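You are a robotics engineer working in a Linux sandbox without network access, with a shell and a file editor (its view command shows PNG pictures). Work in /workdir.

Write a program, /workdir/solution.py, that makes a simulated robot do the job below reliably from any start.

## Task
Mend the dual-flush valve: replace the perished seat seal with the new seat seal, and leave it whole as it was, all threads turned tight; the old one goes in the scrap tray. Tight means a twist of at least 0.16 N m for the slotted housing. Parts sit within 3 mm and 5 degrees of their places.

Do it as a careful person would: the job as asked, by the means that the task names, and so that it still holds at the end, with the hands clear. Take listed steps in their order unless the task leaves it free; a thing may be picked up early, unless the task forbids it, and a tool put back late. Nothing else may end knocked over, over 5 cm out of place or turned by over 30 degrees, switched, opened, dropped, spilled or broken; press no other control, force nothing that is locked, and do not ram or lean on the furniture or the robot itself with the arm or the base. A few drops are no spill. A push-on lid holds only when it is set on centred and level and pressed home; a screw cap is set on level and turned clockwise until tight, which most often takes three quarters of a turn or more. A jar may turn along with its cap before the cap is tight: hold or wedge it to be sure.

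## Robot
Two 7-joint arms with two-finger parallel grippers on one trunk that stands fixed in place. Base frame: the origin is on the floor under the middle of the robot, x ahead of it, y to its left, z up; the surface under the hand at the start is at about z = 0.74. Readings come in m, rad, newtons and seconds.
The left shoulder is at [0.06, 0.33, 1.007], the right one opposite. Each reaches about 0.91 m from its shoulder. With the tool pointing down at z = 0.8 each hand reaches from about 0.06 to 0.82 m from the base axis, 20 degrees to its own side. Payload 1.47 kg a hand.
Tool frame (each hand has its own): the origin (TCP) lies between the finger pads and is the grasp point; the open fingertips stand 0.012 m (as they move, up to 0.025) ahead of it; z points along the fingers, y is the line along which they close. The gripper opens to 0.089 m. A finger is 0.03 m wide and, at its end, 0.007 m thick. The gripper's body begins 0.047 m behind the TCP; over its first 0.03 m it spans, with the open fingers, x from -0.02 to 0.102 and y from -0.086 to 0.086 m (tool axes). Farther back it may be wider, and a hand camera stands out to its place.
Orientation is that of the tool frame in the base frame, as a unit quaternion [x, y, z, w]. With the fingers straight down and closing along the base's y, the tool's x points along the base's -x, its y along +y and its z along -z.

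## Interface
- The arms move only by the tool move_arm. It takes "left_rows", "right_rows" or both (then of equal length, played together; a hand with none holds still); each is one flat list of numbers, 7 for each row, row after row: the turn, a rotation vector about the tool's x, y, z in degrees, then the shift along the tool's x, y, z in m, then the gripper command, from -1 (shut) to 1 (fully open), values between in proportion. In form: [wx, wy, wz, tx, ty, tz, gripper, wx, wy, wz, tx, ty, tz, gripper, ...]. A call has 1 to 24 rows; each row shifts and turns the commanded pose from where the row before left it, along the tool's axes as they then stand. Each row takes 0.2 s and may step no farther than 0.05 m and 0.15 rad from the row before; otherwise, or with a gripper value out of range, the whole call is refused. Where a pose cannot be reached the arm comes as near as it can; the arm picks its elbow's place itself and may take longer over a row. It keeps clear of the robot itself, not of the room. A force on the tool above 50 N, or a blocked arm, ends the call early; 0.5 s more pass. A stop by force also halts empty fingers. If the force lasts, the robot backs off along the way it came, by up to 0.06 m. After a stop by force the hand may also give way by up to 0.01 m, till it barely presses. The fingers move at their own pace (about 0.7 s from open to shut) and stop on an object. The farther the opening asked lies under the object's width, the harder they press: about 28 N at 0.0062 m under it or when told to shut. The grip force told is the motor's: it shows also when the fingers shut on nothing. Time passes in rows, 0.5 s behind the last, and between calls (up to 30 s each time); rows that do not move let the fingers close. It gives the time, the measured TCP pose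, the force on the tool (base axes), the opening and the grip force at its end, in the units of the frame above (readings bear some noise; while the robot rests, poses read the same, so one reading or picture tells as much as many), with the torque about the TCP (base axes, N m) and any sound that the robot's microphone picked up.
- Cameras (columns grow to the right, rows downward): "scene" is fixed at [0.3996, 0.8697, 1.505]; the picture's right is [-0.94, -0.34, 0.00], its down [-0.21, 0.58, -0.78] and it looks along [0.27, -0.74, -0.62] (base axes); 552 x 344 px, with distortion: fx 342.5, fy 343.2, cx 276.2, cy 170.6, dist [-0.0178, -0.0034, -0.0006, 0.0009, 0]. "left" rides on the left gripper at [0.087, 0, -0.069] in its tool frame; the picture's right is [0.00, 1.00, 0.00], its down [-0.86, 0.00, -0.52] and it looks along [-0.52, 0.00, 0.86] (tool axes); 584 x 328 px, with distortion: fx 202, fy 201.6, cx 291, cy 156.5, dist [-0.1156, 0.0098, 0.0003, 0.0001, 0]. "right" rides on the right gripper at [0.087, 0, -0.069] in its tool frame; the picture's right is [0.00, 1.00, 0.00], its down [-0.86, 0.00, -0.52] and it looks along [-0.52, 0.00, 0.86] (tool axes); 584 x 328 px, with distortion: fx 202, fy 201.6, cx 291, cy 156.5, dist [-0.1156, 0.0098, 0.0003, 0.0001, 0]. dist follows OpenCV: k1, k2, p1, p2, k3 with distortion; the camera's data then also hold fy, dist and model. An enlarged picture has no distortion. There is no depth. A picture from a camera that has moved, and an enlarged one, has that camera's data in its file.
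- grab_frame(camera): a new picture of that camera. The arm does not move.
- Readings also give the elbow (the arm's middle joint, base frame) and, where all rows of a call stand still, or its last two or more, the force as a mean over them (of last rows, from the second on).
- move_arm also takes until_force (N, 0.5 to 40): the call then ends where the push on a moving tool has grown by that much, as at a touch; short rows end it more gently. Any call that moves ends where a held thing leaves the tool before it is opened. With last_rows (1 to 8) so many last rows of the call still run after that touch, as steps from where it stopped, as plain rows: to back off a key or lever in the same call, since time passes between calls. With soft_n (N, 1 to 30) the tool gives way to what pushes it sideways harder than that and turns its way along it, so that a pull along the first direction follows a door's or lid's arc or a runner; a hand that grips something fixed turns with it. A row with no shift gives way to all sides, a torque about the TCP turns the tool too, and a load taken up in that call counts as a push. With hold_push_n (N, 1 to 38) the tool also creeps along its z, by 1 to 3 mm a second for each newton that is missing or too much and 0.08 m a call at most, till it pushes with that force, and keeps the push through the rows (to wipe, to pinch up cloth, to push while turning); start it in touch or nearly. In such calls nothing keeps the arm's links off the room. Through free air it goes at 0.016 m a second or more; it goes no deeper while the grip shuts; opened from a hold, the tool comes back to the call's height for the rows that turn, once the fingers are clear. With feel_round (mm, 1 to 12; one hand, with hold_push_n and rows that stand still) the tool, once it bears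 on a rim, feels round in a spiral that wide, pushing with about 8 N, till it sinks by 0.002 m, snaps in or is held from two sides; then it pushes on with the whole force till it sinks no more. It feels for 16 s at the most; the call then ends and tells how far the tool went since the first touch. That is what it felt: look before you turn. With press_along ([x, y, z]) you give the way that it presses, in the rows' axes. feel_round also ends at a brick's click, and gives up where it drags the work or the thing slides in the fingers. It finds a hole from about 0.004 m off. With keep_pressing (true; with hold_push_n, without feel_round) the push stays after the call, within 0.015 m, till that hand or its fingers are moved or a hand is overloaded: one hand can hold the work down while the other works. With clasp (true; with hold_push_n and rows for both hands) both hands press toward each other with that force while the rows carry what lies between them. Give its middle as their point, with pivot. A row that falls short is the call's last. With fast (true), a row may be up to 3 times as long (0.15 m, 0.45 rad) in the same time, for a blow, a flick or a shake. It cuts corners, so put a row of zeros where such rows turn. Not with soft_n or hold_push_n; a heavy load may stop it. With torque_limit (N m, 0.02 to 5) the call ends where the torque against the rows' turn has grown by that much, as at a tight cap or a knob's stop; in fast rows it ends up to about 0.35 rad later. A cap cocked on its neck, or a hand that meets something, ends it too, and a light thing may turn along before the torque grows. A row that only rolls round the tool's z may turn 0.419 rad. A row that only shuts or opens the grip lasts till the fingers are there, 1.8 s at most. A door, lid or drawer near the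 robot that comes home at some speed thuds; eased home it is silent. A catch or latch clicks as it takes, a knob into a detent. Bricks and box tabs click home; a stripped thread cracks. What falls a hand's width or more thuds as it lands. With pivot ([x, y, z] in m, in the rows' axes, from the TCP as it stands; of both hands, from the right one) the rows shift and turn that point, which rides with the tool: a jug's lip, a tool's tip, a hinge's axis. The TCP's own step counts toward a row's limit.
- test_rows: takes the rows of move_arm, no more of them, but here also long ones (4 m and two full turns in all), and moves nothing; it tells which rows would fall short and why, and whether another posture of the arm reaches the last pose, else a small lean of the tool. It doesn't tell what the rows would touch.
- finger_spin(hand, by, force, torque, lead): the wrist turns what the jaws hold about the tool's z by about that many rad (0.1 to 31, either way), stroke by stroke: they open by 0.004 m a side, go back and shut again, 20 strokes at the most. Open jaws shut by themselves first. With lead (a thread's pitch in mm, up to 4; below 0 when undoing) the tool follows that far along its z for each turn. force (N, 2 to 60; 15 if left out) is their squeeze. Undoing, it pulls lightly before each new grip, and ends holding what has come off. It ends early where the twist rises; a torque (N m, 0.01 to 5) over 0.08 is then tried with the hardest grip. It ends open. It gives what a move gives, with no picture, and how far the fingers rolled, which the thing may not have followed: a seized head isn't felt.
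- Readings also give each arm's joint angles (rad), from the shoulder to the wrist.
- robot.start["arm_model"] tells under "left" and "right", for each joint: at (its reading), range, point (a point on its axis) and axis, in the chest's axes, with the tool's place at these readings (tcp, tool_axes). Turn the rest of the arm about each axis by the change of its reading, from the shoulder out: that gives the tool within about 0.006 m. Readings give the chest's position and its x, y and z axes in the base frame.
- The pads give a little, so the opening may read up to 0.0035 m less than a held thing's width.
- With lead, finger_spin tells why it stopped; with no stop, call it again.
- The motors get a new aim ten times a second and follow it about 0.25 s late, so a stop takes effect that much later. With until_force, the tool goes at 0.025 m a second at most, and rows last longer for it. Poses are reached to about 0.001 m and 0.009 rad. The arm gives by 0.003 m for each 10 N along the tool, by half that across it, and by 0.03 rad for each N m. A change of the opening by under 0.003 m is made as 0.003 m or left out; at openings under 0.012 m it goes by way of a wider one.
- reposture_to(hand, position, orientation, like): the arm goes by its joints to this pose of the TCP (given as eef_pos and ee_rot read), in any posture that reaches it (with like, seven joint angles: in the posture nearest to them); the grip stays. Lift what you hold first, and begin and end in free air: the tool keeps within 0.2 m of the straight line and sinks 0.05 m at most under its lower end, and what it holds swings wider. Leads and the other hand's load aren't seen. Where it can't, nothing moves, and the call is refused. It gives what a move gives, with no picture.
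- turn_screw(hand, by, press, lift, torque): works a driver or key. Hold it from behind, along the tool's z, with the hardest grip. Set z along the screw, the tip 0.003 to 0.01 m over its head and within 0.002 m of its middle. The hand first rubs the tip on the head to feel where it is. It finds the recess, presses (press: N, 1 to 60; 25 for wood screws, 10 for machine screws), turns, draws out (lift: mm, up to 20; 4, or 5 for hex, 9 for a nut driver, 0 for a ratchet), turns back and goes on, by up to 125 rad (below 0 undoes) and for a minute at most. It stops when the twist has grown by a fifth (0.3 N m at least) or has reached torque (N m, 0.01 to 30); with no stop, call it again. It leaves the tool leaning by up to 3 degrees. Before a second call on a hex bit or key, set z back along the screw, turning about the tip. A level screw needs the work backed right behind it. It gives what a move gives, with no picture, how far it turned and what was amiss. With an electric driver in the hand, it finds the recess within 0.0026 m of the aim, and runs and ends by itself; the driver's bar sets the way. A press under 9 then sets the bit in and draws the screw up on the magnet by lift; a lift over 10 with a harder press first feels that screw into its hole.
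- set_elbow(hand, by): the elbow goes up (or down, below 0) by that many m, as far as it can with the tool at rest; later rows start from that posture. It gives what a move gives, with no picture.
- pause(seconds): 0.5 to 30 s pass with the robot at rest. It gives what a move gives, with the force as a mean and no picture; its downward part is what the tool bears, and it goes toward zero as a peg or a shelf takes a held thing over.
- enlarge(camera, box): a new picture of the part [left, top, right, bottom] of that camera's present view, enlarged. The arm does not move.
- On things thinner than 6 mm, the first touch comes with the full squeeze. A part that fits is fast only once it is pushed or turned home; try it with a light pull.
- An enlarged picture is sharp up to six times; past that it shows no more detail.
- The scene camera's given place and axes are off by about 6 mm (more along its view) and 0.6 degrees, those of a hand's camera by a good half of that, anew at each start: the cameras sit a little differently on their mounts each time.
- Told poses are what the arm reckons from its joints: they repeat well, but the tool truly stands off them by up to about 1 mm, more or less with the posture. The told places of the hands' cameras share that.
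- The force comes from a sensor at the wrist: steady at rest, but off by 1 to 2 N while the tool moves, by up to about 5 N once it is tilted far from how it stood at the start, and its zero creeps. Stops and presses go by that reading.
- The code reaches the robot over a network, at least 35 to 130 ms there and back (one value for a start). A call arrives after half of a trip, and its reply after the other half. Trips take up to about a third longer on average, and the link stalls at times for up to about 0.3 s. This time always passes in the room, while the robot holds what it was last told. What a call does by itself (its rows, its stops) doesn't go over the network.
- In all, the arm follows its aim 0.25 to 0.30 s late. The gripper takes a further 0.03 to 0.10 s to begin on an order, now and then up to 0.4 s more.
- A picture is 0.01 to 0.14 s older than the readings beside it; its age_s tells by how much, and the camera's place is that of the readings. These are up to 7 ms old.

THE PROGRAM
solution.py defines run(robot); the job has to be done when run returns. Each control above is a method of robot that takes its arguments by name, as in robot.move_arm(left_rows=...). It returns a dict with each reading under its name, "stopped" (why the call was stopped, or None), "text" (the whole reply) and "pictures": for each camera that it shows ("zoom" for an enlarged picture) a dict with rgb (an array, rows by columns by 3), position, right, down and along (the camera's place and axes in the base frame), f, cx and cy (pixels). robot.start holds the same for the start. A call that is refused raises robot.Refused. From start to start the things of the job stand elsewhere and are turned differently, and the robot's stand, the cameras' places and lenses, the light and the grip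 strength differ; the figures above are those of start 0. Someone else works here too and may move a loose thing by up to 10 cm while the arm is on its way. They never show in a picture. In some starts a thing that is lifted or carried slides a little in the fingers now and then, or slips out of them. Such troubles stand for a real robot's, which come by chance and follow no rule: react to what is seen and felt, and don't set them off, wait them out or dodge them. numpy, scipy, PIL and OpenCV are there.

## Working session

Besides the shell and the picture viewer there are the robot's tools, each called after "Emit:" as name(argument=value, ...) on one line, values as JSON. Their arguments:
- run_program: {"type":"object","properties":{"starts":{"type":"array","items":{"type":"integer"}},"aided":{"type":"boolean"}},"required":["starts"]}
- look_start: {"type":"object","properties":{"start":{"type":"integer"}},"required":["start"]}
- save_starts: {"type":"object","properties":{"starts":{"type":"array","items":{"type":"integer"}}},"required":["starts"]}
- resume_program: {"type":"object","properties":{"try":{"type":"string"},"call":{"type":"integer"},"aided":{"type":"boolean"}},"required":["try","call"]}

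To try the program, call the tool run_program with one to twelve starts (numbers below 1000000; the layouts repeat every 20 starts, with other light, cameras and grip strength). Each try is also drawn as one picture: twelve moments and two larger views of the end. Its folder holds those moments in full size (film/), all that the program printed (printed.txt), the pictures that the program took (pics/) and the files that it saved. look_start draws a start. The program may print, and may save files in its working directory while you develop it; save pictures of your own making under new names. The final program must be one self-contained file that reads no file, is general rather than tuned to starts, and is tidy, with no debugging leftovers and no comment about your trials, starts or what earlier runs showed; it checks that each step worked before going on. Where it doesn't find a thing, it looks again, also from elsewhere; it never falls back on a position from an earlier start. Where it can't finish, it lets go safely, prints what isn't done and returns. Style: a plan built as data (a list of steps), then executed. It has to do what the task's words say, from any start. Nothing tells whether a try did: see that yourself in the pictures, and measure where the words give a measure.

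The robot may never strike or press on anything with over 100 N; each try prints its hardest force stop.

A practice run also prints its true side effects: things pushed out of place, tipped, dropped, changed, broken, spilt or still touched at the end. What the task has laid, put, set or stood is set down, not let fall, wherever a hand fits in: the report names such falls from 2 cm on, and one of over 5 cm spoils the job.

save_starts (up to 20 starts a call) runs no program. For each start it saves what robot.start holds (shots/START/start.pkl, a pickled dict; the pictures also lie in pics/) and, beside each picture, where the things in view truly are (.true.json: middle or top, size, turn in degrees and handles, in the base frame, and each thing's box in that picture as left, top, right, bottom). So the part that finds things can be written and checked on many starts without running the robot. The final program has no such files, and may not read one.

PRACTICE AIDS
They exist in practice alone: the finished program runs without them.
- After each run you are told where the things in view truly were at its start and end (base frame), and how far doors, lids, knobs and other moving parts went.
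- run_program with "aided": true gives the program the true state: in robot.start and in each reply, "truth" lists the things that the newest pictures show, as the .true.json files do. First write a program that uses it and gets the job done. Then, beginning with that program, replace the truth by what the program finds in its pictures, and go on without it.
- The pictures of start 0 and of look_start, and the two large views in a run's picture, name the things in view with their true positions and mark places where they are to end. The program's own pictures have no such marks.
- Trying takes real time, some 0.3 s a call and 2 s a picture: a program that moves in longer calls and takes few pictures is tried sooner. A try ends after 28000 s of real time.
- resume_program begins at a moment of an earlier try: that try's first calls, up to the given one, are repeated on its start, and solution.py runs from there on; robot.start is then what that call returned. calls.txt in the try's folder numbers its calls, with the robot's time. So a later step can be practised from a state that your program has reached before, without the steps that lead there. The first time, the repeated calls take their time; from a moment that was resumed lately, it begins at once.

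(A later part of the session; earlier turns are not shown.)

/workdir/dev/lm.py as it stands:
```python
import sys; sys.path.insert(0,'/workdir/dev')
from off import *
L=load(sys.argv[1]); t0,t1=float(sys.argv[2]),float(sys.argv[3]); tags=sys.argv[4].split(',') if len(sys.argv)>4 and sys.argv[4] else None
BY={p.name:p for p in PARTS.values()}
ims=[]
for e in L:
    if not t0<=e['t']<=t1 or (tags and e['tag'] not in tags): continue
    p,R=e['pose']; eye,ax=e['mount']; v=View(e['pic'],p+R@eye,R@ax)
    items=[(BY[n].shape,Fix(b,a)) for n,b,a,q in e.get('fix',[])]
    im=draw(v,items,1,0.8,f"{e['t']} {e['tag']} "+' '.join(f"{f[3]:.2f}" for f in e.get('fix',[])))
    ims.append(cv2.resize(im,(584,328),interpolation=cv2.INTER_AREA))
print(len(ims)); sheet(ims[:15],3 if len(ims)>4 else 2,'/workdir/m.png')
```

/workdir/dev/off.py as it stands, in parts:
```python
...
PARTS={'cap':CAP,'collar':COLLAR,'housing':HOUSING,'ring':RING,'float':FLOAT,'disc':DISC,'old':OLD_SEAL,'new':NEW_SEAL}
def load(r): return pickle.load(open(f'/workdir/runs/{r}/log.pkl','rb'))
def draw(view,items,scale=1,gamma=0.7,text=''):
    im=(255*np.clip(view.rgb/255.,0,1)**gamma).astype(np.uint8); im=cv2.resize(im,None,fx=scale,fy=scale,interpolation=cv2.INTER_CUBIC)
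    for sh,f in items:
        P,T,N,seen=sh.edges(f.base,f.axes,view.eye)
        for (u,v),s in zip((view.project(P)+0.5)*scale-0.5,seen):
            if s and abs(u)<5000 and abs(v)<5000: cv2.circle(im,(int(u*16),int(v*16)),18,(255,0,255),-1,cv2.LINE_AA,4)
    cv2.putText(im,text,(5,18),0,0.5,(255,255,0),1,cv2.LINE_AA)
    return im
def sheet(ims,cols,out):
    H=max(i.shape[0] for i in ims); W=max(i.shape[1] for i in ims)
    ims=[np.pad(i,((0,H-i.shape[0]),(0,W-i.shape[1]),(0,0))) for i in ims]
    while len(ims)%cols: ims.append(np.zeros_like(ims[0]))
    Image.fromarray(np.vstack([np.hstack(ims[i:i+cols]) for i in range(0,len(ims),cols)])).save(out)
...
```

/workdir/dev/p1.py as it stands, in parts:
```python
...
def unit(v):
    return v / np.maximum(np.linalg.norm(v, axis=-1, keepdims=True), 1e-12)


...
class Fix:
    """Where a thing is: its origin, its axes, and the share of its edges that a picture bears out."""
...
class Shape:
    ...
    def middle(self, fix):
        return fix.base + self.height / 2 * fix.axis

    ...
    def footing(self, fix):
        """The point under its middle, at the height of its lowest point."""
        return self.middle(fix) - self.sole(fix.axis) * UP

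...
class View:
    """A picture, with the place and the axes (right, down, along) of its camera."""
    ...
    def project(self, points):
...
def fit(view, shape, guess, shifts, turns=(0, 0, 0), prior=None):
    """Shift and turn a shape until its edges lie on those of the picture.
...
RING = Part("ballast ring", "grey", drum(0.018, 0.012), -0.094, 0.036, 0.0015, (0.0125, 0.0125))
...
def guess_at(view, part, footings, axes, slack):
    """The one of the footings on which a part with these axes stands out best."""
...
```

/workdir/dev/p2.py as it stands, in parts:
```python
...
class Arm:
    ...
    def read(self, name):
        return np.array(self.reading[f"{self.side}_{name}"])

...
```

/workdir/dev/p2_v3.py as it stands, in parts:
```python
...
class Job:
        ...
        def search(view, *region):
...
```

```bash
cd /workdir; cat > dev/tr.py <<'E'
"""one line per harness trial"""
import sys,glob,re
for r in sorted(glob.glob(f'/workdir/runs/{sys.argv[1]}*')):
    for b in open(r+'/dev.txt').read().split('\n# '):
        L=b.split('\n'); res=[l for l in L if l.startswith('RESULT')]
        if not res: continue
        tr=[l.split(': ',1)[1] for l in L if l.startswith('Trouble')]
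        short=lambda s:'miss' if 'missed' in s else 'notthere' if "isn't where" in s else 'unseen' if 'nowhere' in s else 'reach' if 'reach' in s else 'way' if "hand's way" in s else 'left' if 'left the' in s else 'coax' if 'hemmed' in s else 'getat' if 'get at' in s else 'lie' if 'lie as' in s else s[-28:]
        print(r.split('_start')[1],'t',re.search(r't=([\d.]+)',L[0])[1],re.sub(r' +',' ',res[0][7:]).replace('.0,',',').replace('.0]',']'),' '.join(short(s) for s in tr))
E
python3 dev/tr.py 053
```

```text
130 t 366.9 0 tray ballast ring lay [0.037 0.011 0.009] 0 True 186 moved [4, 0, 0, 0, 0, 0] way miss coax coax
130 t 619.7 1 tray ballast ring lay [-0.029 0.044 0.009] 0 False 510 moved [-3, -1, 0, 0, 0, 0] coax coax coax notthere notthere notthere notthere notthere
130 t 1183.4 2 tray top cap lay [-0.198 0.336 0.01 ] 0 True 21 moved [0, 0, 0, 0, 0, 0] 
130 t 1270.8 3 tray lift disc lay [ 0.036 -0.001 0.015] 11 False 865 moved [0, 0, 0, 0, 0, 0] coax unseen unseen unseen unseen unseen unseen unseen
130 t 2187.0 4 tray stop collar lay [-0.158 0.115 0.008] 0 True 21 moved [0, 0, 0, 0, 0, 0] 
130 t 2276.1 5 tray top cap lay [-0.197 0.335 0.01 ] 0 True 20 moved [0, 0, 0, 0, 0, 0] 
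130 t 2358.2 6 tray stop collar lay [-0.046 0.004 0.02 ] 30 True 624 moved [-2, -15, 0, 0, 0, 0] coax coax coax notthere unseen unseen
130 t 3044.3 7 tray stop collar lay [-0.015 -0.047 0.017] 18 True 117 moved [-2, 11, 0, 0, 0, 0] coax coax
130 t 3221.0 8 drum stop collar lay [-0.027 -0.073 0.026] 0 True 23 moved [0, 0, 0, 0, 0, 0] 
131 t 400.1 0 drum top cap lay [-0.059 0.026 0.029] 0 True 18 moved [0, 0, 0, 0, 0, 0] 
131 t 484.6 1 drum half-flush float lay [-0.062 0.002 0.038] 0 True 17 moved [0, 0, 0, 0, 0, 0] 
131 t 554.0 2 drum ballast ring lay [-0.675 -0.272 0.018] 90 False 1465 moved [1, -1, 0, 0, 0, 0] miss notthere way coax notthere notthere notthere coax
131 t 2055.6 3 drum stop collar lay [-0.073 -0.126 0.009] 0 True 18 moved [0, 0, 0, 0, 0, 0] 
131 t 2134.0 4 drum lift disc lay [-0.051 -0.038 0.026] 0 True 19 moved [0, 0, 0, 0, 0, 0] 
131 t 2221.3 5 drum top cap lay [-0.052 0.03 0.029] 0 True 37 moved [0, 0, 0, 0, 0, 0] reach
131 t 2321.8 6 drum half-flush float lay [0.003 0.155 0.023] 90 True 68 moved [0, 0, 0, 0, 0, 0] 
131 t 2450.7 7 drum stop collar lay [-0.133 0.056 0.009] 180 True 19 moved [0, 0, 0, 0, 0, 0] 
131 t 2533.0 8 drum half-flush float lay [-0.101 0.4 0.02 ] 0 True 18 moved [0, 0, 0, 0, 0, 0] 
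132 t 371.6 0 tray top cap lay [-0.047 0.035 0.014] 0 False 575 moved [0, 0, 0, 0, 0, 0] unseen coax coax coax unseen unseen notthere unseen
132 t 992.9 1 drum lift disc lay [-0.066 0.005 0.025] 0 True 20 moved [0, 0, 0, 0, 0, 0] 
132 t 1081.1 2 tray stop collar lay [-0.266 0. 0.008] 0 True 20 moved [0, 0, 0, 0, 0, 0] 
132 t 1171.8 3 tray stop collar lay [-0.268 0. 0.008] 0 True 20 moved [0, 0, 0, 0, 0, 0] 
132 t 1264.1 4 tray stop collar lay [-0.266 0.001 0.008] 0 True 20 moved [0, 0, 0, 0, 0, 0] 
132 t 1356.5 5 tray half-flush float lay [-0.144 -0.16 0.019] 0 True 21 moved [0, 0, 0, 0, 0, 0] 
132 t 1438.3 6 drum lift disc lay [-0.009 -0.098 0.017] 27 False 708 moved [0, 0, 0, 0, 0, 0] notthere notthere notthere notthere notthere unseen notthere notthere
132 t 2191.3 7 tray stop collar lay [0.04 0.001 0.012] 0 True 22 moved [3, 0, 0, 0, 0, 0] 
132 t 2273.4 8 drum ballast ring lay [-0.062 0.021 0.023] 0 True 233 moved [0, 0, 0, 0, 0, 0] 
133 t 417.5 0 drum lift disc lay [-0.016 -0.099 0.017] 27 True 346 moved [0, 0, 0, 0, 0, 0] way notthere lie getat
133 t 821.4 1 drum stop collar lay [ 0.022 -0.101 0.019] 90 False 321 moved [0, 0, 0, 0, 0, 0] way way way unseen unseen way way way
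133 t 1186.6 2 drum ballast ring lay [-0.032 0.051 0.024] 0 False 735 moved [1, 0, 0, 0, 0, 0] notthere coax notthere coax coax notthere notthere notthere
133 t 2051.3 3 drum top cap lay [-0.145 0.011 0.011] 0 True 20 moved [0, 0, 0, 0, 0, 0] 
133 t 2130.2 4 drum half-flush float lay [-0.04 -0.055 0.038] 0 True 18 moved [0, 0, 0, 0, 0, 0] 
133 t 2211.1 5 drum top cap lay [-0.058 0.001 0.029] 0 True 18 moved [0, 0, 0, 0, 0, 0] 
133 t 2292.7 6 drum top cap lay [-0.059 0.005 0.029] 0 True 18 moved [0, 0, 0, 0, 0, 0] 
133 t 2370.3 7 drum top cap lay [-0.045 -0.04 0.029] 0 True 59 moved [0, 0, 0, 0, 0, 0] 
133 t 2489.3 8 drum half-flush float lay [-0.056 0.06 0.046] 27 True 61 moved [0, 0, 0, 0, 0, 0] 
134 t 348.1 0 drum stop collar lay [-0.063 0.019 0.027] 0 True 18 moved [0, 0, 0, 0, 0, 0] 
134 t 418.1 1 tray ballast ring lay [-0.269 0.481 0.006] 0 True 18 moved [0, 0, 0, 0, 0, 0] 
134 t 497.1 2 tray stop collar lay [-0.044 0.018 0.017] 14 False 652 moved [1, -1, 0, 0, 0, 0] coax coax coax notthere notthere unseen way notthere
134 t 1194.6 3 tray ballast ring lay [0.041 0.039 0.01 ] 0 True 73 moved [0, 0, 0, 0, 0, 0] coax coax
134 t 1330.0 4 drum lift disc lay [ 0.005 -0.134 0.008] 180 True 66 moved [0, -1, 0, 0, 0, 0] left
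134 t 1458.6 5 tray top cap lay [ 0.033 -0.012 0.02 ] 90 True 418 moved [2, 0, 0, 0, 0, 0] lie coax coax coax reach
134 t 1938.1 6 tray lift disc lay [-0.047 0.034 0.025] 42 False 985 moved [-11, 16, 0, 0, 0, 0] coax coax coax notthere unseen notthere unseen miss
134 t 2972.2 7 tray half-flush float lay [ 0.016 -0.001 0.033] 64 False 638 moved [0, 0, 0, 0, 0, 0] unseen unseen unseen unseen unseen unseen unseen unseen
134 t 3652.5 8 tray top cap lay [0.015 0.04 0.015] 0 False 852 moved [0, 0, 0, 0, 0, 0] notthere notthere notthere notthere notthere notthere unseen notthere
135 t 364.2 0 tray half-flush float lay [-0.035 -0.033 0.029] 13 False 730 moved [9, 6, 0, 0, 0, 0] miss unseen unseen unseen unseen unseen coax unseen
135 t 1139.3 1 tray lift disc lay [ 0.021 -0.068 0.024] 67 True 179 moved [0, 0, 0, 0, 0, 0] coax way miss
135 t 1376.7 2 drum top cap lay [-0.05 -0.041 0.029] 0 True 19 moved [0, 0, 0, 0, 0, 0] 
135 t 1456.8 3 drum ballast ring lay [-0.05 0.039 0.024] 0 True 217 moved [0, 0, 0, 0, 0, 0] 
135 t 1737.8 4 tray stop collar lay [0.029 0.045 0.013] 0 True 521 moved [2, -2, 0, 0, 0, 0] unseen unseen unseen unseen coax coax coax
135 t 2326.8 5 tray ballast ring lay [ 0.043 -0.031 0.021] 46 False 660 moved [3, -2, 0, 0, 0, 0] coax coax coax way notthere notthere way notthere
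135 t 3032.6 6 tray lift disc lay [-0.034 -0.019 0.053] 35 False 952 moved [0, 0, 0, 0, 0, 0] coax unseen unseen unseen unseen unseen unseen unseen
135 t 4027.2 7 drum stop collar lay [-0.061 -0.025 0.027] 0 True 19 moved [0, 0, 0, 0, 0, 0] 
135 t 4108.9 8 drum stop collar lay [-0.055 0.036 0.027] 0 True 19 moved [0, 0, 0, 0, 0, 0] 
```

```bash
cd /workdir; awk '/# trial 2/,/# down 2/' runs/053_start133/dev.txt | grep -v "^   !" | cut -c1-150 | awk '!/exam.*NONE/ || c++<3' | head -60; python3 dev/lm.py 053_start133 1186 1330 examine,measure,overlook
```

```text
# trial 2 drum ballast ring t=1186.6 call=863
  spot ballast r t=1189.5 q=0.68 tilt=0.0 err=[-0.7, -1.1, 0.2] T=0 yaw=-123.0
  exam ballast r t=1189.5 q=0.36 tilt=0.0 err=[-0.6, 0.4, -0.2] T=0 yaw=-123.0
  spot ballast r t=1189.5 q=0.55 tilt=90.0 err=[-47.7, -106.6, 12.2] T=0 yaw=-123.0 ax=0
  exam ballast r t=1189.5 NONE true=([0.678, 0.211, 0.764], 0) seen=True
  spot ballast r t=1189.5 q=0.54 tilt=90.0 err=[-40.0, 22.5, 12.2] T=0 yaw=-123.0 ax=100
  exam ballast r t=1189.5 NONE true=([0.678, 0.211, 0.764], 0) seen=True
  spot ballast r t=1194.6 q=0.60 tilt=90.0 err=[-122.4, 453.5, -5.8] T=0 yaw=-123.0 ax=20
  exam ballast r t=1197.9 NONE true=([0.678, 0.211, 0.764], 0) seen=True
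  spot ballast r t=1197.9 q=0.56 tilt=90.0 err=[-3.3, -199.6, -5.8] T=0 yaw=-123.0 ax=140
  spot ballast r t=1203.1 q=0.51 tilt=90.0 err=[-231.7, 374.1, -5.8] T=0 yaw=-123.0 ax=0
  spot ballast r t=1211.3 q=1.00 tilt=0.0 err=[-73.4, 446.3, -17.8] T=0 yaw=-123.0
  spot ballast r t=1214.8 q=0.59 tilt=0.0 err=[232.4, 11.0, -17.8] T=0 yaw=-123.0
  spot ballast r t=1219.1 q=0.59 tilt=0.0 err=[-120.8, -350.5, -17.8] T=0 yaw=-123.0
  exam ballast r t=1223.9 q=0.82 tilt=55.8 err=[143.1, -330.3, -4.3] T=0 yaw=-123.0 ax=-22
  choose left pick at [-0.08 -0.3 ] d 0.74 lean 32 swing 17 room -3.0 of -1.0 cost 0.122 spent 1
  near ballast r t=1232.7 NONE true=([0.678, 0.211, 0.764], 0) seen=True
Trouble while trying to trial 2 drum ballast ring: the ballast ring isn't where it seemed to be
  mouth g=0.78 q=0.87 shift [0.4, 0.1, -0.0] err [0.7, -0.2, 0.2]
  spot ballast r t=1244.2 NONE true=([0.678, 0.211, 0.764], 0) seen=True
  spot ballast r t=1246.0 q=0.75 tilt=0.0 err=[0.3, -1.0, 0.2] T=0 yaw=-123.0
  exam ballast r t=1248.4 q=0.36 tilt=0.0 err=[-0.3, -0.4, -0.1] T=0 yaw=-123.0
  spot ballast r t=1248.4 q=0.66 tilt=90.0 err=[71.6, 214.5, 0.2] T=0 yaw=-123.0 ax=160
  spot ballast r t=1251.2 q=0.65 tilt=90.0 err=[87.5, 243.9, 0.2] T=0 yaw=-123.0 ax=60
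  exam ballast r t=1251.2 q=0.19 tilt=90.0 err=[75.6, 263.2, -5.9] T=0 yaw=-123.0 ax=150
  spot ballast r t=1255.3 q=0.74 tilt=0.0 err=[211.3, 38.9, -17.8] T=0 yaw=-123.0
  spot ballast r t=1258.7 q=0.64 tilt=90.0 err=[234.1, -126.2, -5.8] T=0 yaw=-123.0 ax=120
  spot ballast r t=1258.7 q=0.59 tilt=0.0 err=[156.7, 160.5, -17.8] T=0 yaw=-123.0
  spot ballast r t=1267.9 q=0.68 tilt=0.0 err=[80.3, 123.5, -17.8] T=0 yaw=-123.0
  spot ballast r t=1272.1 q=0.63 tilt=0.0 err=[100.0, -2.8, 0.2] T=0 yaw=-123.0
  spot ballast r t=1272.1 q=0.61 tilt=0.0 err=[202.1, -38.7, -17.8] T=0 yaw=-123.0
  spot ballast r t=1278.3 q=0.61 tilt=0.0 err=[251.3, -269.9, -17.8] T=0 yaw=-123.0
  exam ballast r t=1281.6 q=0.81 tilt=56.2 err=[141.9, -330.4, -4.6] T=0 yaw=-123.0 ax=-22
  choose left pick at [-0.08 -0.3 ] d 0.74 lean 42 swing -15 room 2.5 of 2.5 cost 0.0 spent 2
Trouble while trying to trial 2 drum ballast ring: the ballast ring was hemmed in
  mouth g=0.72 q=0.84 shift [0.7, -0.2, -0.0] err [1.0, -0.5, 0.2]
  spot ballast r t=1312.5 NONE true=([0.678, 0.211, 0.764], 0) seen=True
  spot ballast r t=1314.6 q=0.73 tilt=0.0 err=[213.1, 39.6, -17.8] T=0 yaw=-123.0
  spot ballast r t=1318.8 q=0.65 tilt=90.0 err=[234.3, -125.9, -5.8] T=0 yaw=-123.0 ax=120
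  spot ballast r t=1318.8 q=0.64 tilt=0.0 err=[-3.9, -1.2, 0.2] T=0 yaw=-123.0
  exam ballast r t=1318.8 q=0.57 tilt=0.0 err=[-0.5, -0.3, -0.1] T=0 yaw=-123.0
  spot ballast r t=1325.6 q=0.66 tilt=90.0 err=[15.7, 227.5, 0.2] T=0 yaw=-123.0 ax=160
  spot ballast r t=1329.6 q=0.61 tilt=90.0 err=[86.3, 244.3, 0.2] T=0 yaw=-123.0 ax=60
  exam ballast r t=1329.6 q=0.16 tilt=90.0 err=[72.9, 261.7, -6.0] T=0 yaw=-123.0 ax=149
  spot ballast r t=1329.6 q=0.61 tilt=0.0 err=[-393.1, -824.5, -17.8] T=0 yaw=-123.0
  spot ballast r t=1338.9 q=0.67 tilt=0.0 err=[159.5, 123.7, -17.8] T=0 yaw=-123.0
  spot ballast r t=1342.8 q=0.63 tilt=0.0 err=[121.3, 13.8, -17.8] T=0 yaw=-123.0
  spot ballast r t=1342.8 q=0.60 tilt=0.0 err=[97.3, -3.5, 0.2] T=0 yaw=-123.0
  spot ballast r t=1349.5 q=0.61 tilt=0.0 err=[-9.2, 226.8, -17.8] T=0 yaw=-123.0
  spot ballast r t=1354.6 q=0.61 tilt=0.0 err=[-114.9, -350.4, -17.8] T=0 yaw=-123.0
  exam ballast r t=1359.9 q=0.78 tilt=55.9 err=[142.5, -330.9, -4.2] T=0 yaw=-123.0 ax=-22
  choose left pick at [-0.09 -0.3 ] d 0.73 lean 42 swing 3 room -9.1 of -0.9 cost 0.068 spent 3
  near ballast r t=1368.2 NONE true=([0.678, 0.211, 0.764], 0) seen=True
Trouble while trying to trial 2 drum ballast ring: the ballast ring isn't where it seemed to be
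  mouth g=0.77 q=0.84 shift [0.9, 0.0, -0.0] err [1.1, -0.2, 0.2]
  spot ballast r t=1381.3 NONE true=([0.678, 0.211, 0.764], 0) seen=True
  spot ballast r t=1383.0 q=0.81 tilt=0.0 err=[0.3, -1.0, 0.2] T=0 yaw=-123.0
  exam ballast r t=1385.4 q=0.40 tilt=0.0 err=[-0.5, -0.1, 0.1] T=0 yaw=-123.0
  spot ballast r t=1385.4 q=0.67 tilt=90.0 err=[72.6, 216.2, 0.2] T=0 yaw=-123.0 ax=160
  spot ballast r t=1388.0 q=0.62 tilt=90.0 err=[86.5, 244.2, 0.2] T=0 yaw=-123.0 ax=60
28
```

View /workdir/m.png

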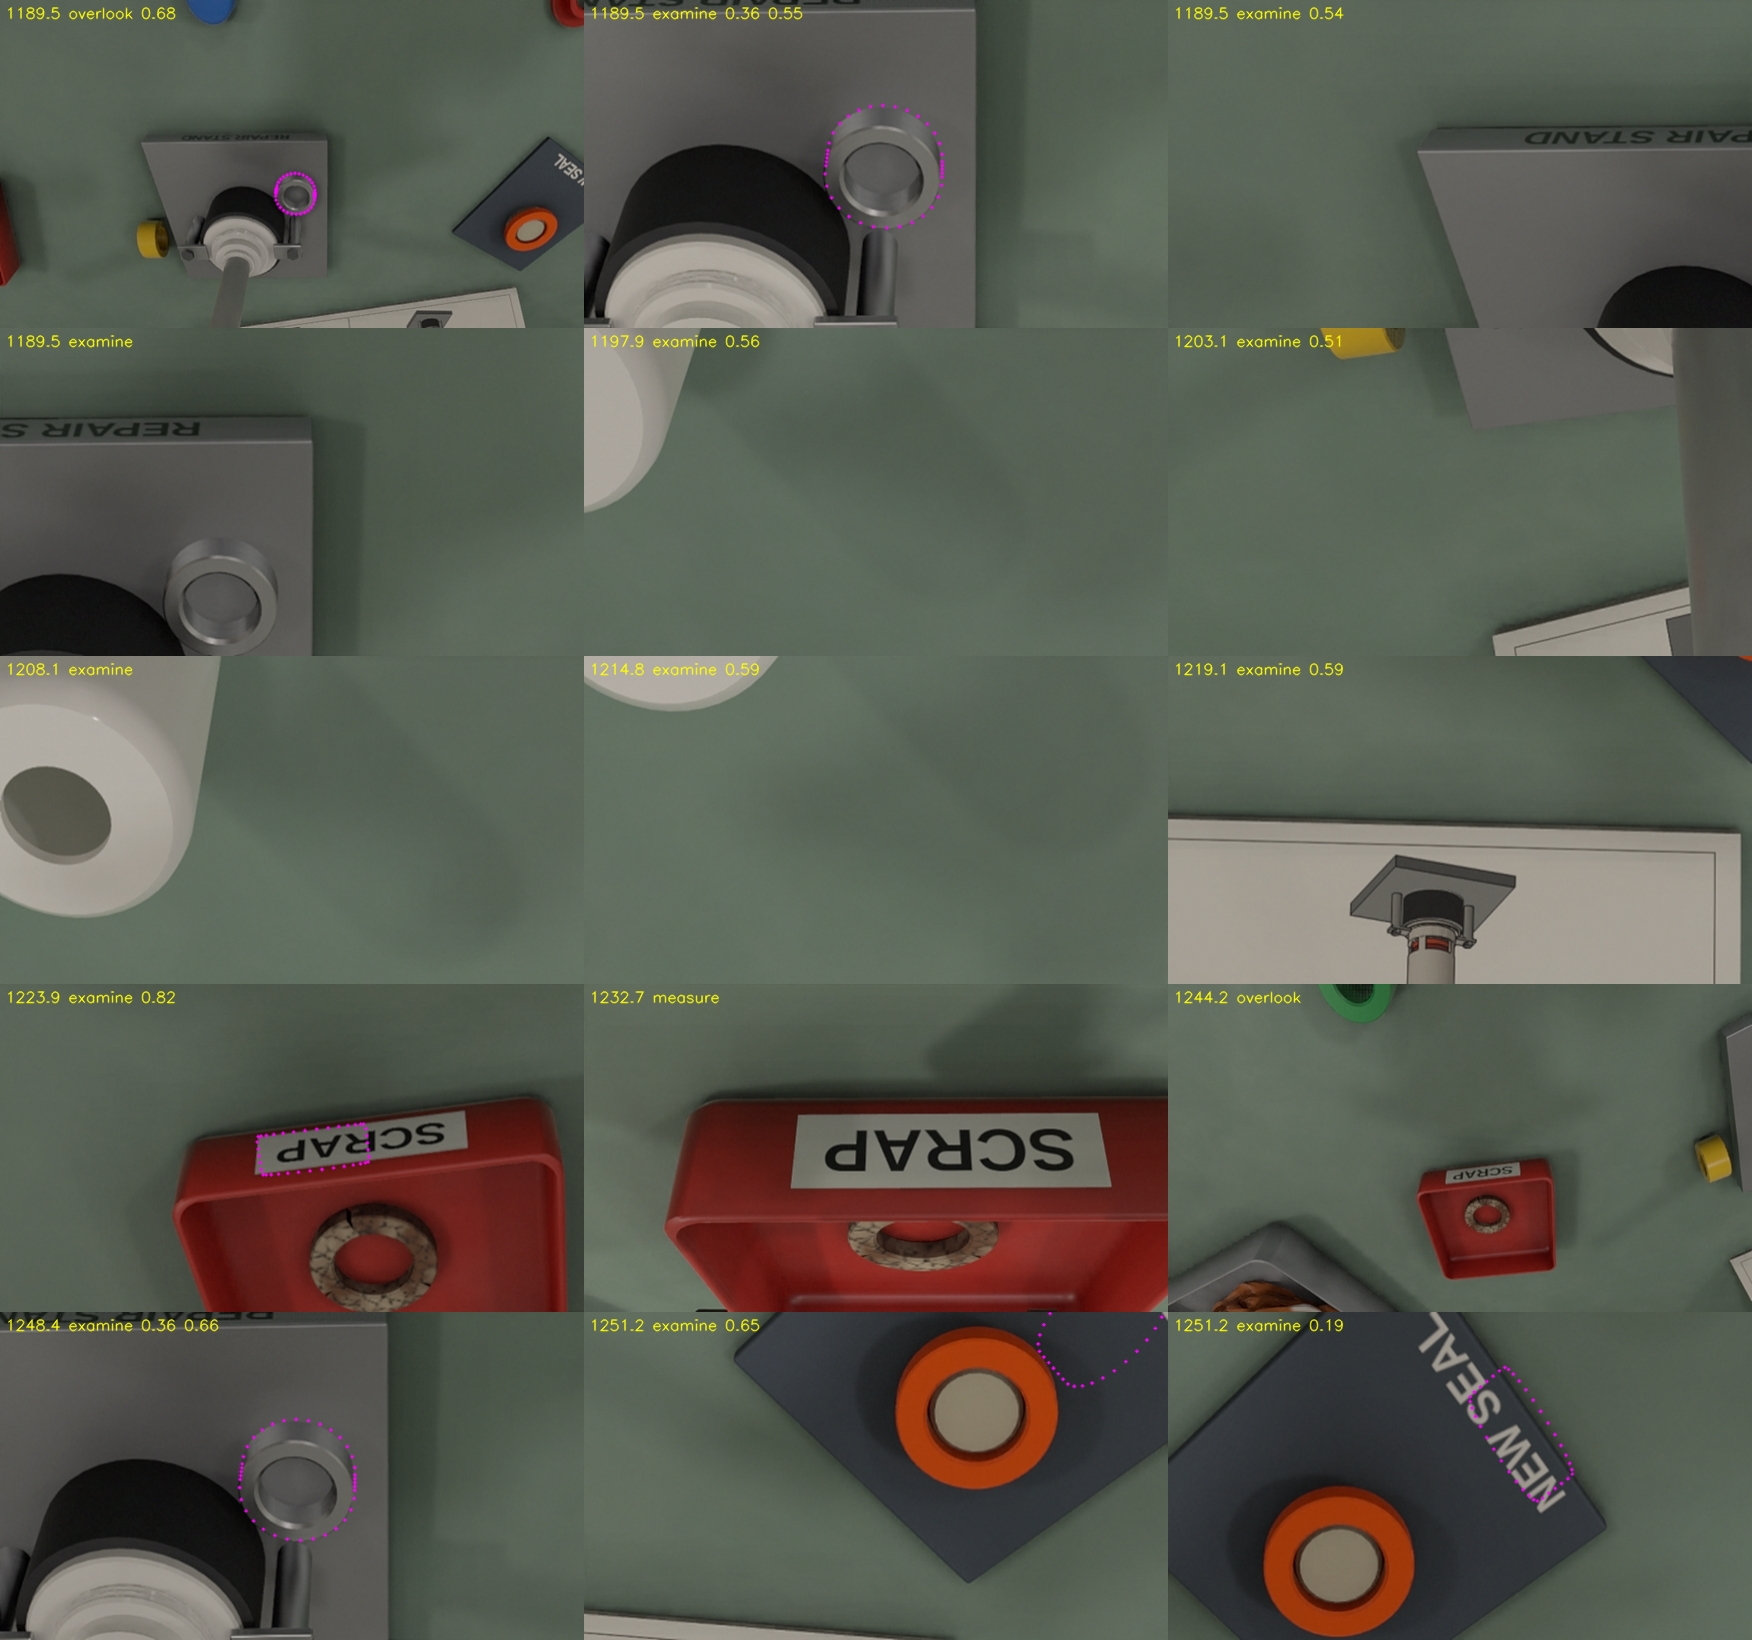

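```bash
cd /workdir; cat > dev/ex1.py <<'E'
import sys,glob; sys.path.insert(0,'/workdir/dev')
from off import *
import multiprocessing as mp
BY={p.name:p for p in PARTS.values()}
def work(r):
    out=[]
    try: L=load(r)
    except Exception: return out
    for i,e in enumerate(L):
        if e['tag']!='examine' or not e.get('fix'): continue
        n,b,a,q=e['fix'][0]
        if n not in BY: continue
        part=BY[n]; p,R=e['pose']; eye,ax=e['mount']; v=View(e['pic'],p+R@eye,R@ax); f=Fix(b,a)
        mid=part.shape.middle(f); uv=v.project(mid)
        if np.linalg.norm((uv-v.middle*0-v.size/2)/v.size[1])>0.3: continue
        g=fit(v,part.bored,f,[0.001]*3,[1,1,1])
        if g.quality<0.55: continue
        t=e['truth'].get(n); true=bool(t) and np.linalg.norm(np.array(t['centre'])-mid)<0.01
        col=guess_at(v,part,part.shape.footing(f)[None],a,0.002).quality
        out.append(dict(r=r,i=i,n=n,true=true,q=g.quality,pts=g.points,col=col,tilt=f.tilt,slant=abs(unit(v.eye-mid)@f.axis),z=part.shape.footing(f)[2],old=q))
    return out
if __name__=='__main__':
    runs=[f.split('/')[3] for f in sorted(glob.glob('/workdir/runs/0[345]*/log.pkl')) if 'truth' in '' or True]
    runs=[r for r in runs if 'LOSS' in open(f'/workdir/runs/{r}/dev.txt').read() and 'err=' in open(f'/workdir/runs/{r}/dev.txt').read() or r.startswith('053')]
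    runs=[r for r in runs if r>='036']
    print(len(runs))
    with mp.Pool(4) as P: D=sum(P.map(work,runs,1),[])
    pickle.dump(D,open('/workdir/dev/ex1.pkl','wb'))
E
nproc; free -g | head -2; time python3 dev/ex1.py; python3 - <<'E'
import pickle,numpy as np
D=pickle.load(open('/workdir/dev/ex1.pkl','rb'))
for n in sorted({d['n'] for d in D}):
  for tr in (True,False):
    for flat in (True,False):
      S=[d for d in D if d['n']==n and d['true']==tr and (d['tilt']<15 or d['tilt']>165)==flat]
      if S: print(n[:10].ljust(10),'T' if tr else 'F','end ' if flat else 'side',len(S),*[f"{k}={np.round(np.percentile([d[k] for d in S],[0,10,50,90,100]),2).tolist()}" for k in('q','col','pts')])
E
```

```text
2
               total        used        free      shared  buff/cache   available
Mem:               3           0           2           0           0           3
72Shell command timed out.
Tool interaction exceeded 880.0 seconds.
```

```bash

```

```text
(no output)
```

```bash
cd /workdir; pkill -f ex1.py; ls -laS runs/0[345]*/log.pkl | awk '{print int($5/1e6), $9}' | head -14; df -h /workdir | tail -1; du -sh runs; free -m | head -2
```

```text
569 runs/053_start134/log.pkl
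525 runs/053_start135/log.pkl
364 runs/053_start130/log.pkl
302 runs/053_start131/log.pkl
295 runs/050_start113/log.pkl
282 runs/053_start132/log.pkl
275 runs/053_start133/log.pkl
258 runs/039_start1/log.pkl
256 runs/039_start2/log.pkl
211 runs/044_start99/log.pkl
201 runs/044_start100/log.pkl
183 runs/052_start119/log.pkl
155 runs/044_start95/log.pkl
154 runs/039_start6/log.pkl
/dev/vda        252G   22G   60G  27% /
19G	runs
               total        used        free      shared  buff/cache   available
Mem:            3984         337        3682          13         176        3646
```

```bash
cd /workdir; python3 - <<'E'
s=open('dev/ex1.py').read()
s=s.replace("    with mp.Pool(4) as P: D=sum(P.map(work,runs,1),[])\n","    D=[]\n    for r in runs: D+=work(r)\n").replace("import multiprocessing as mp\n","")
s=s.replace("out.append(dict(","out.append(dict(e=dict(e,pic=dict(e['pic'],rgb=cv2.imencode('.png',e['pic']['rgb'])[1])) if n=='ballast ring' else None,fix=(b,a),")
open('dev/ex1.py','w').write(s)
E
cat > dev/ex2.py <<'E'
import pickle,numpy as np
D=pickle.load(open('/workdir/dev/ex1.pkl','rb'))
for n in sorted({d['n'] for d in D}):
  for tr in (True,False):
    for flat in (True,False):
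      S=[d for d in D if d['n']==n and d['true']==tr and (d['tilt']<15 or d['tilt']>165)==flat]
      if S: print(n[:10].ljust(10),'T' if tr else 'F','end ' if flat else 'side',len(S),*[f"{k}={np.round(np.percentile([d[k] for d in S],[0,10,50,90,100]),2).tolist()}" for k in('q','col','pts')])
E
time timeout 500 python3 dev/ex1.py && python3 dev/ex2.py
```

```text
72
ballast ri T end  131 q=[0.77, 0.82, 0.89, 0.94, 0.97] col=[0.45, 0.69, 0.99, 1.0, 1.0] pts=[80.0, 80.0, 80.0, 80.0, 80.0]
ballast ri T side 16 q=[0.65, 0.66, 0.74, 0.86, 0.96] col=[0.37, 0.4, 0.45, 0.59, 0.68] pts=[38.0, 38.0, 80.0, 80.0, 80.0]
ballast ri F end  64 q=[0.58, 0.6, 0.67, 0.8, 0.97] col=[0.31, 0.48, 0.66, 0.81, 0.97] pts=[38.0, 80.0, 80.0, 80.0, 80.0]
ballast ri F side 143 q=[0.55, 0.6, 0.72, 0.9, 1.0] col=[-0.15, 0.26, 0.49, 0.88, 1.0] pts=[38.0, 38.0, 38.0, 80.0, 80.0]
half-flush T end  75 q=[0.85, 0.9, 0.94, 0.98, 0.99] col=[0.84, 0.93, 1.0, 1.0, 1.0] pts=[100.0, 100.0, 100.0, 100.0, 100.0]
half-flush T side 14 q=[0.76, 0.83, 0.9, 0.97, 1.0] col=[0.48, 0.9, 0.99, 1.0, 1.0] pts=[58.0, 58.0, 58.0, 100.0, 100.0]
half-flush F end  6 q=[0.87, 0.88, 0.94, 0.97, 0.97] col=[0.98, 0.98, 0.99, 1.0, 1.0] pts=[100.0, 100.0, 100.0, 100.0, 100.0]
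lift disc  T end  90 q=[0.78, 0.82, 0.87, 0.91, 0.93] col=[0.59, 0.7, 0.71, 1.0, 1.0] pts=[66.0, 75.4, 102.0, 102.0, 106.0]
lift disc  T side 27 q=[0.57, 0.61, 0.75, 0.91, 0.94] col=[0.15, 0.38, 0.86, 1.0, 1.0] pts=[70.0, 72.0, 76.0, 78.0, 94.0]
lift disc  F end  12 q=[0.64, 0.8, 0.85, 0.89, 0.89] col=[-0.04, 0.23, 0.52, 0.72, 0.72] pts=[70.0, 70.0, 87.0, 102.0, 102.0]
lift disc  F side 11 q=[0.58, 0.59, 0.66, 0.75, 0.79] col=[0.09, 0.1, 0.22, 0.58, 0.59] pts=[72.0, 72.0, 76.0, 94.0, 94.0]
new seat s T end  97 q=[0.75, 0.85, 0.9, 0.93, 0.98] col=[0.98, 1.0, 1.0, 1.0, 1.0] pts=[76.0, 76.0, 76.0, 76.0, 76.0]
new seat s T side 55 q=[0.63, 0.84, 0.95, 0.99, 1.0] col=[0.73, 1.0, 1.0, 1.0, 1.0] pts=[76.0, 76.0, 76.0, 76.0, 76.0]
new seat s F end  15 q=[0.79, 0.85, 0.91, 0.93, 0.94] col=[0.34, 0.37, 0.42, 1.0, 1.0] pts=[76.0, 76.0, 76.0, 76.0, 76.0]
new seat s F side 11 q=[0.65, 0.67, 0.73, 0.86, 0.88] col=[0.1, 0.15, 0.45, 1.0, 1.0] pts=[76.0, 76.0, 76.0, 76.0, 76.0]
perished s T end  58 q=[0.79, 0.85, 0.88, 0.92, 0.99] col=[0.95, 0.98, 0.99, 1.0, 1.0] pts=[76.0, 76.0, 76.0, 76.0, 76.0]
perished s T side 4 q=[0.91, 0.91, 0.92, 0.97, 0.98] col=[1.0, 1.0, 1.0, 1.0, 1.0] pts=[34.0, 34.0, 34.0, 34.0, 34.0]
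perished s F end  2 q=[0.66, 0.69, 0.8, 0.91, 0.94] col=[-0.08, 0.03, 0.46, 0.89, 1.0] pts=[76.0, 76.0, 76.0, 76.0, 76.0]
perished s F side 8 q=[0.62, 0.66, 0.79, 0.9, 0.92] col=[-0.13, -0.11, 0.29, 0.6, 1.0] pts=[34.0, 34.0, 34.0, 34.0, 34.0]
slotted ho T end  62 q=[0.72, 0.81, 0.87, 0.9, 0.91] col=[0.83, 0.92, 0.99, 1.0, 1.0] pts=[100.0, 100.0, 100.0, 100.0, 100.0]
slotted ho T side 49 q=[0.84, 0.88, 0.93, 0.98, 1.0] col=[0.57, 0.62, 0.9, 1.0, 1.0] pts=[62.0, 72.0, 100.0, 100.0, 100.0]
slotted ho F side 16 q=[0.58, 0.6, 0.64, 0.68, 0.69] col=[0.22, 0.26, 0.28, 0.41, 0.55] pts=[72.0, 100.0, 100.0, 100.0, 100.0]
stop colla T end  111 q=[0.6, 0.75, 0.95, 0.96, 0.97] col=[0.45, 0.59, 1.0, 1.0, 1.0] pts=[84.0, 84.0, 84.0, 84.0, 84.0]
stop colla T side 11 q=[0.57, 0.61, 0.78, 0.97, 0.99] col=[0.36, 0.65, 0.94, 0.99, 1.0] pts=[42.0, 42.0, 42.0, 84.0, 84.0]
stop colla F end  1 q=[0.96, 0.96, 0.96, 0.96, 0.96] col=[1.0, 1.0, 1.0, 1.0, 1.0] pts=[84.0, 84.0, 84.0, 84.0, 84.0]
stop colla F side 1 q=[0.72, 0.72, 0.72, 0.72, 0.72] col=[0.26, 0.26, 0.26, 0.26, 0.26] pts=[84.0, 84.0, 84.0, 84.0, 84.0]
top cap    T end  103 q=[0.6, 0.88, 0.93, 0.95, 0.98] col=[0.4, 0.94, 1.0, 1.0, 1.0] pts=[44.0, 44.0, 44.0, 44.0, 86.0]
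top cap    T side 35 q=[0.56, 0.61, 0.74, 0.88, 1.0] col=[0.3, 0.37, 0.99, 1.0, 1.0] pts=[44.0, 44.0, 44.0, 86.0, 86.0]
top cap    F end  10 q=[0.57, 0.58, 0.61, 0.66, 0.79] col=[0.31, 0.32, 0.38, 0.55, 0.67] pts=[44.0, 44.0, 44.0, 44.0, 44.0]
top cap    F side 30 q=[0.56, 0.58, 0.64, 0.73, 0.76] col=[0.05, 0.25, 0.55, 0.68, 0.69] pts=[44.0, 44.0, 86.0, 86.0, 86.0]
real	0m40.005s
user	0m33.076s
sys	0m3.112s
```

```bash
cd /workdir; cat > /tmp/v.py <<'E'
import sys; sys.path.insert(0,'/workdir/dev')
from off import *
D=[d for d in pickle.load(open('/workdir/dev/ex1.pkl','rb')) if d['e']]
F=sorted([d for d in D if not d['true'] and d['pts']>50],key=lambda d:-d['q'])[:20]+sorted([d for d in D if d['true'] and 15<d['tilt']<165],key=lambda d:-d['q'])[:15]
ims=[]
for d in F:
    e=d['e']; pic=dict(e['pic'],rgb=cv2.imdecode(e['pic']['rgb'],1)); p,R=e['pose']; eye,ax=e['mount']; v=View(pic,p+R@eye,R@ax)
    im=draw(v,[(RING.bored,Fix(*d['fix']))],1,0.8)
    im=cv2.resize(im[:,110:-110],(330,230),interpolation=cv2.INTER_AREA); cv2.putText(im,f"{'T' if d['true'] else 'F'} {d['r'][:3]}_{d['r'][9:]} q{d['q']:.2f} c{d['col']:.2f} t{d['tilt']:.0f} {d['pts']}",(3,14),0,0.45,(255,255,0),1,cv2.LINE_AA); ims.append(im)
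sheet(ims,5,'/workdir/m.png')
E
timeout 200 python3 /tmp/v.py
```

```text
(no output)
```

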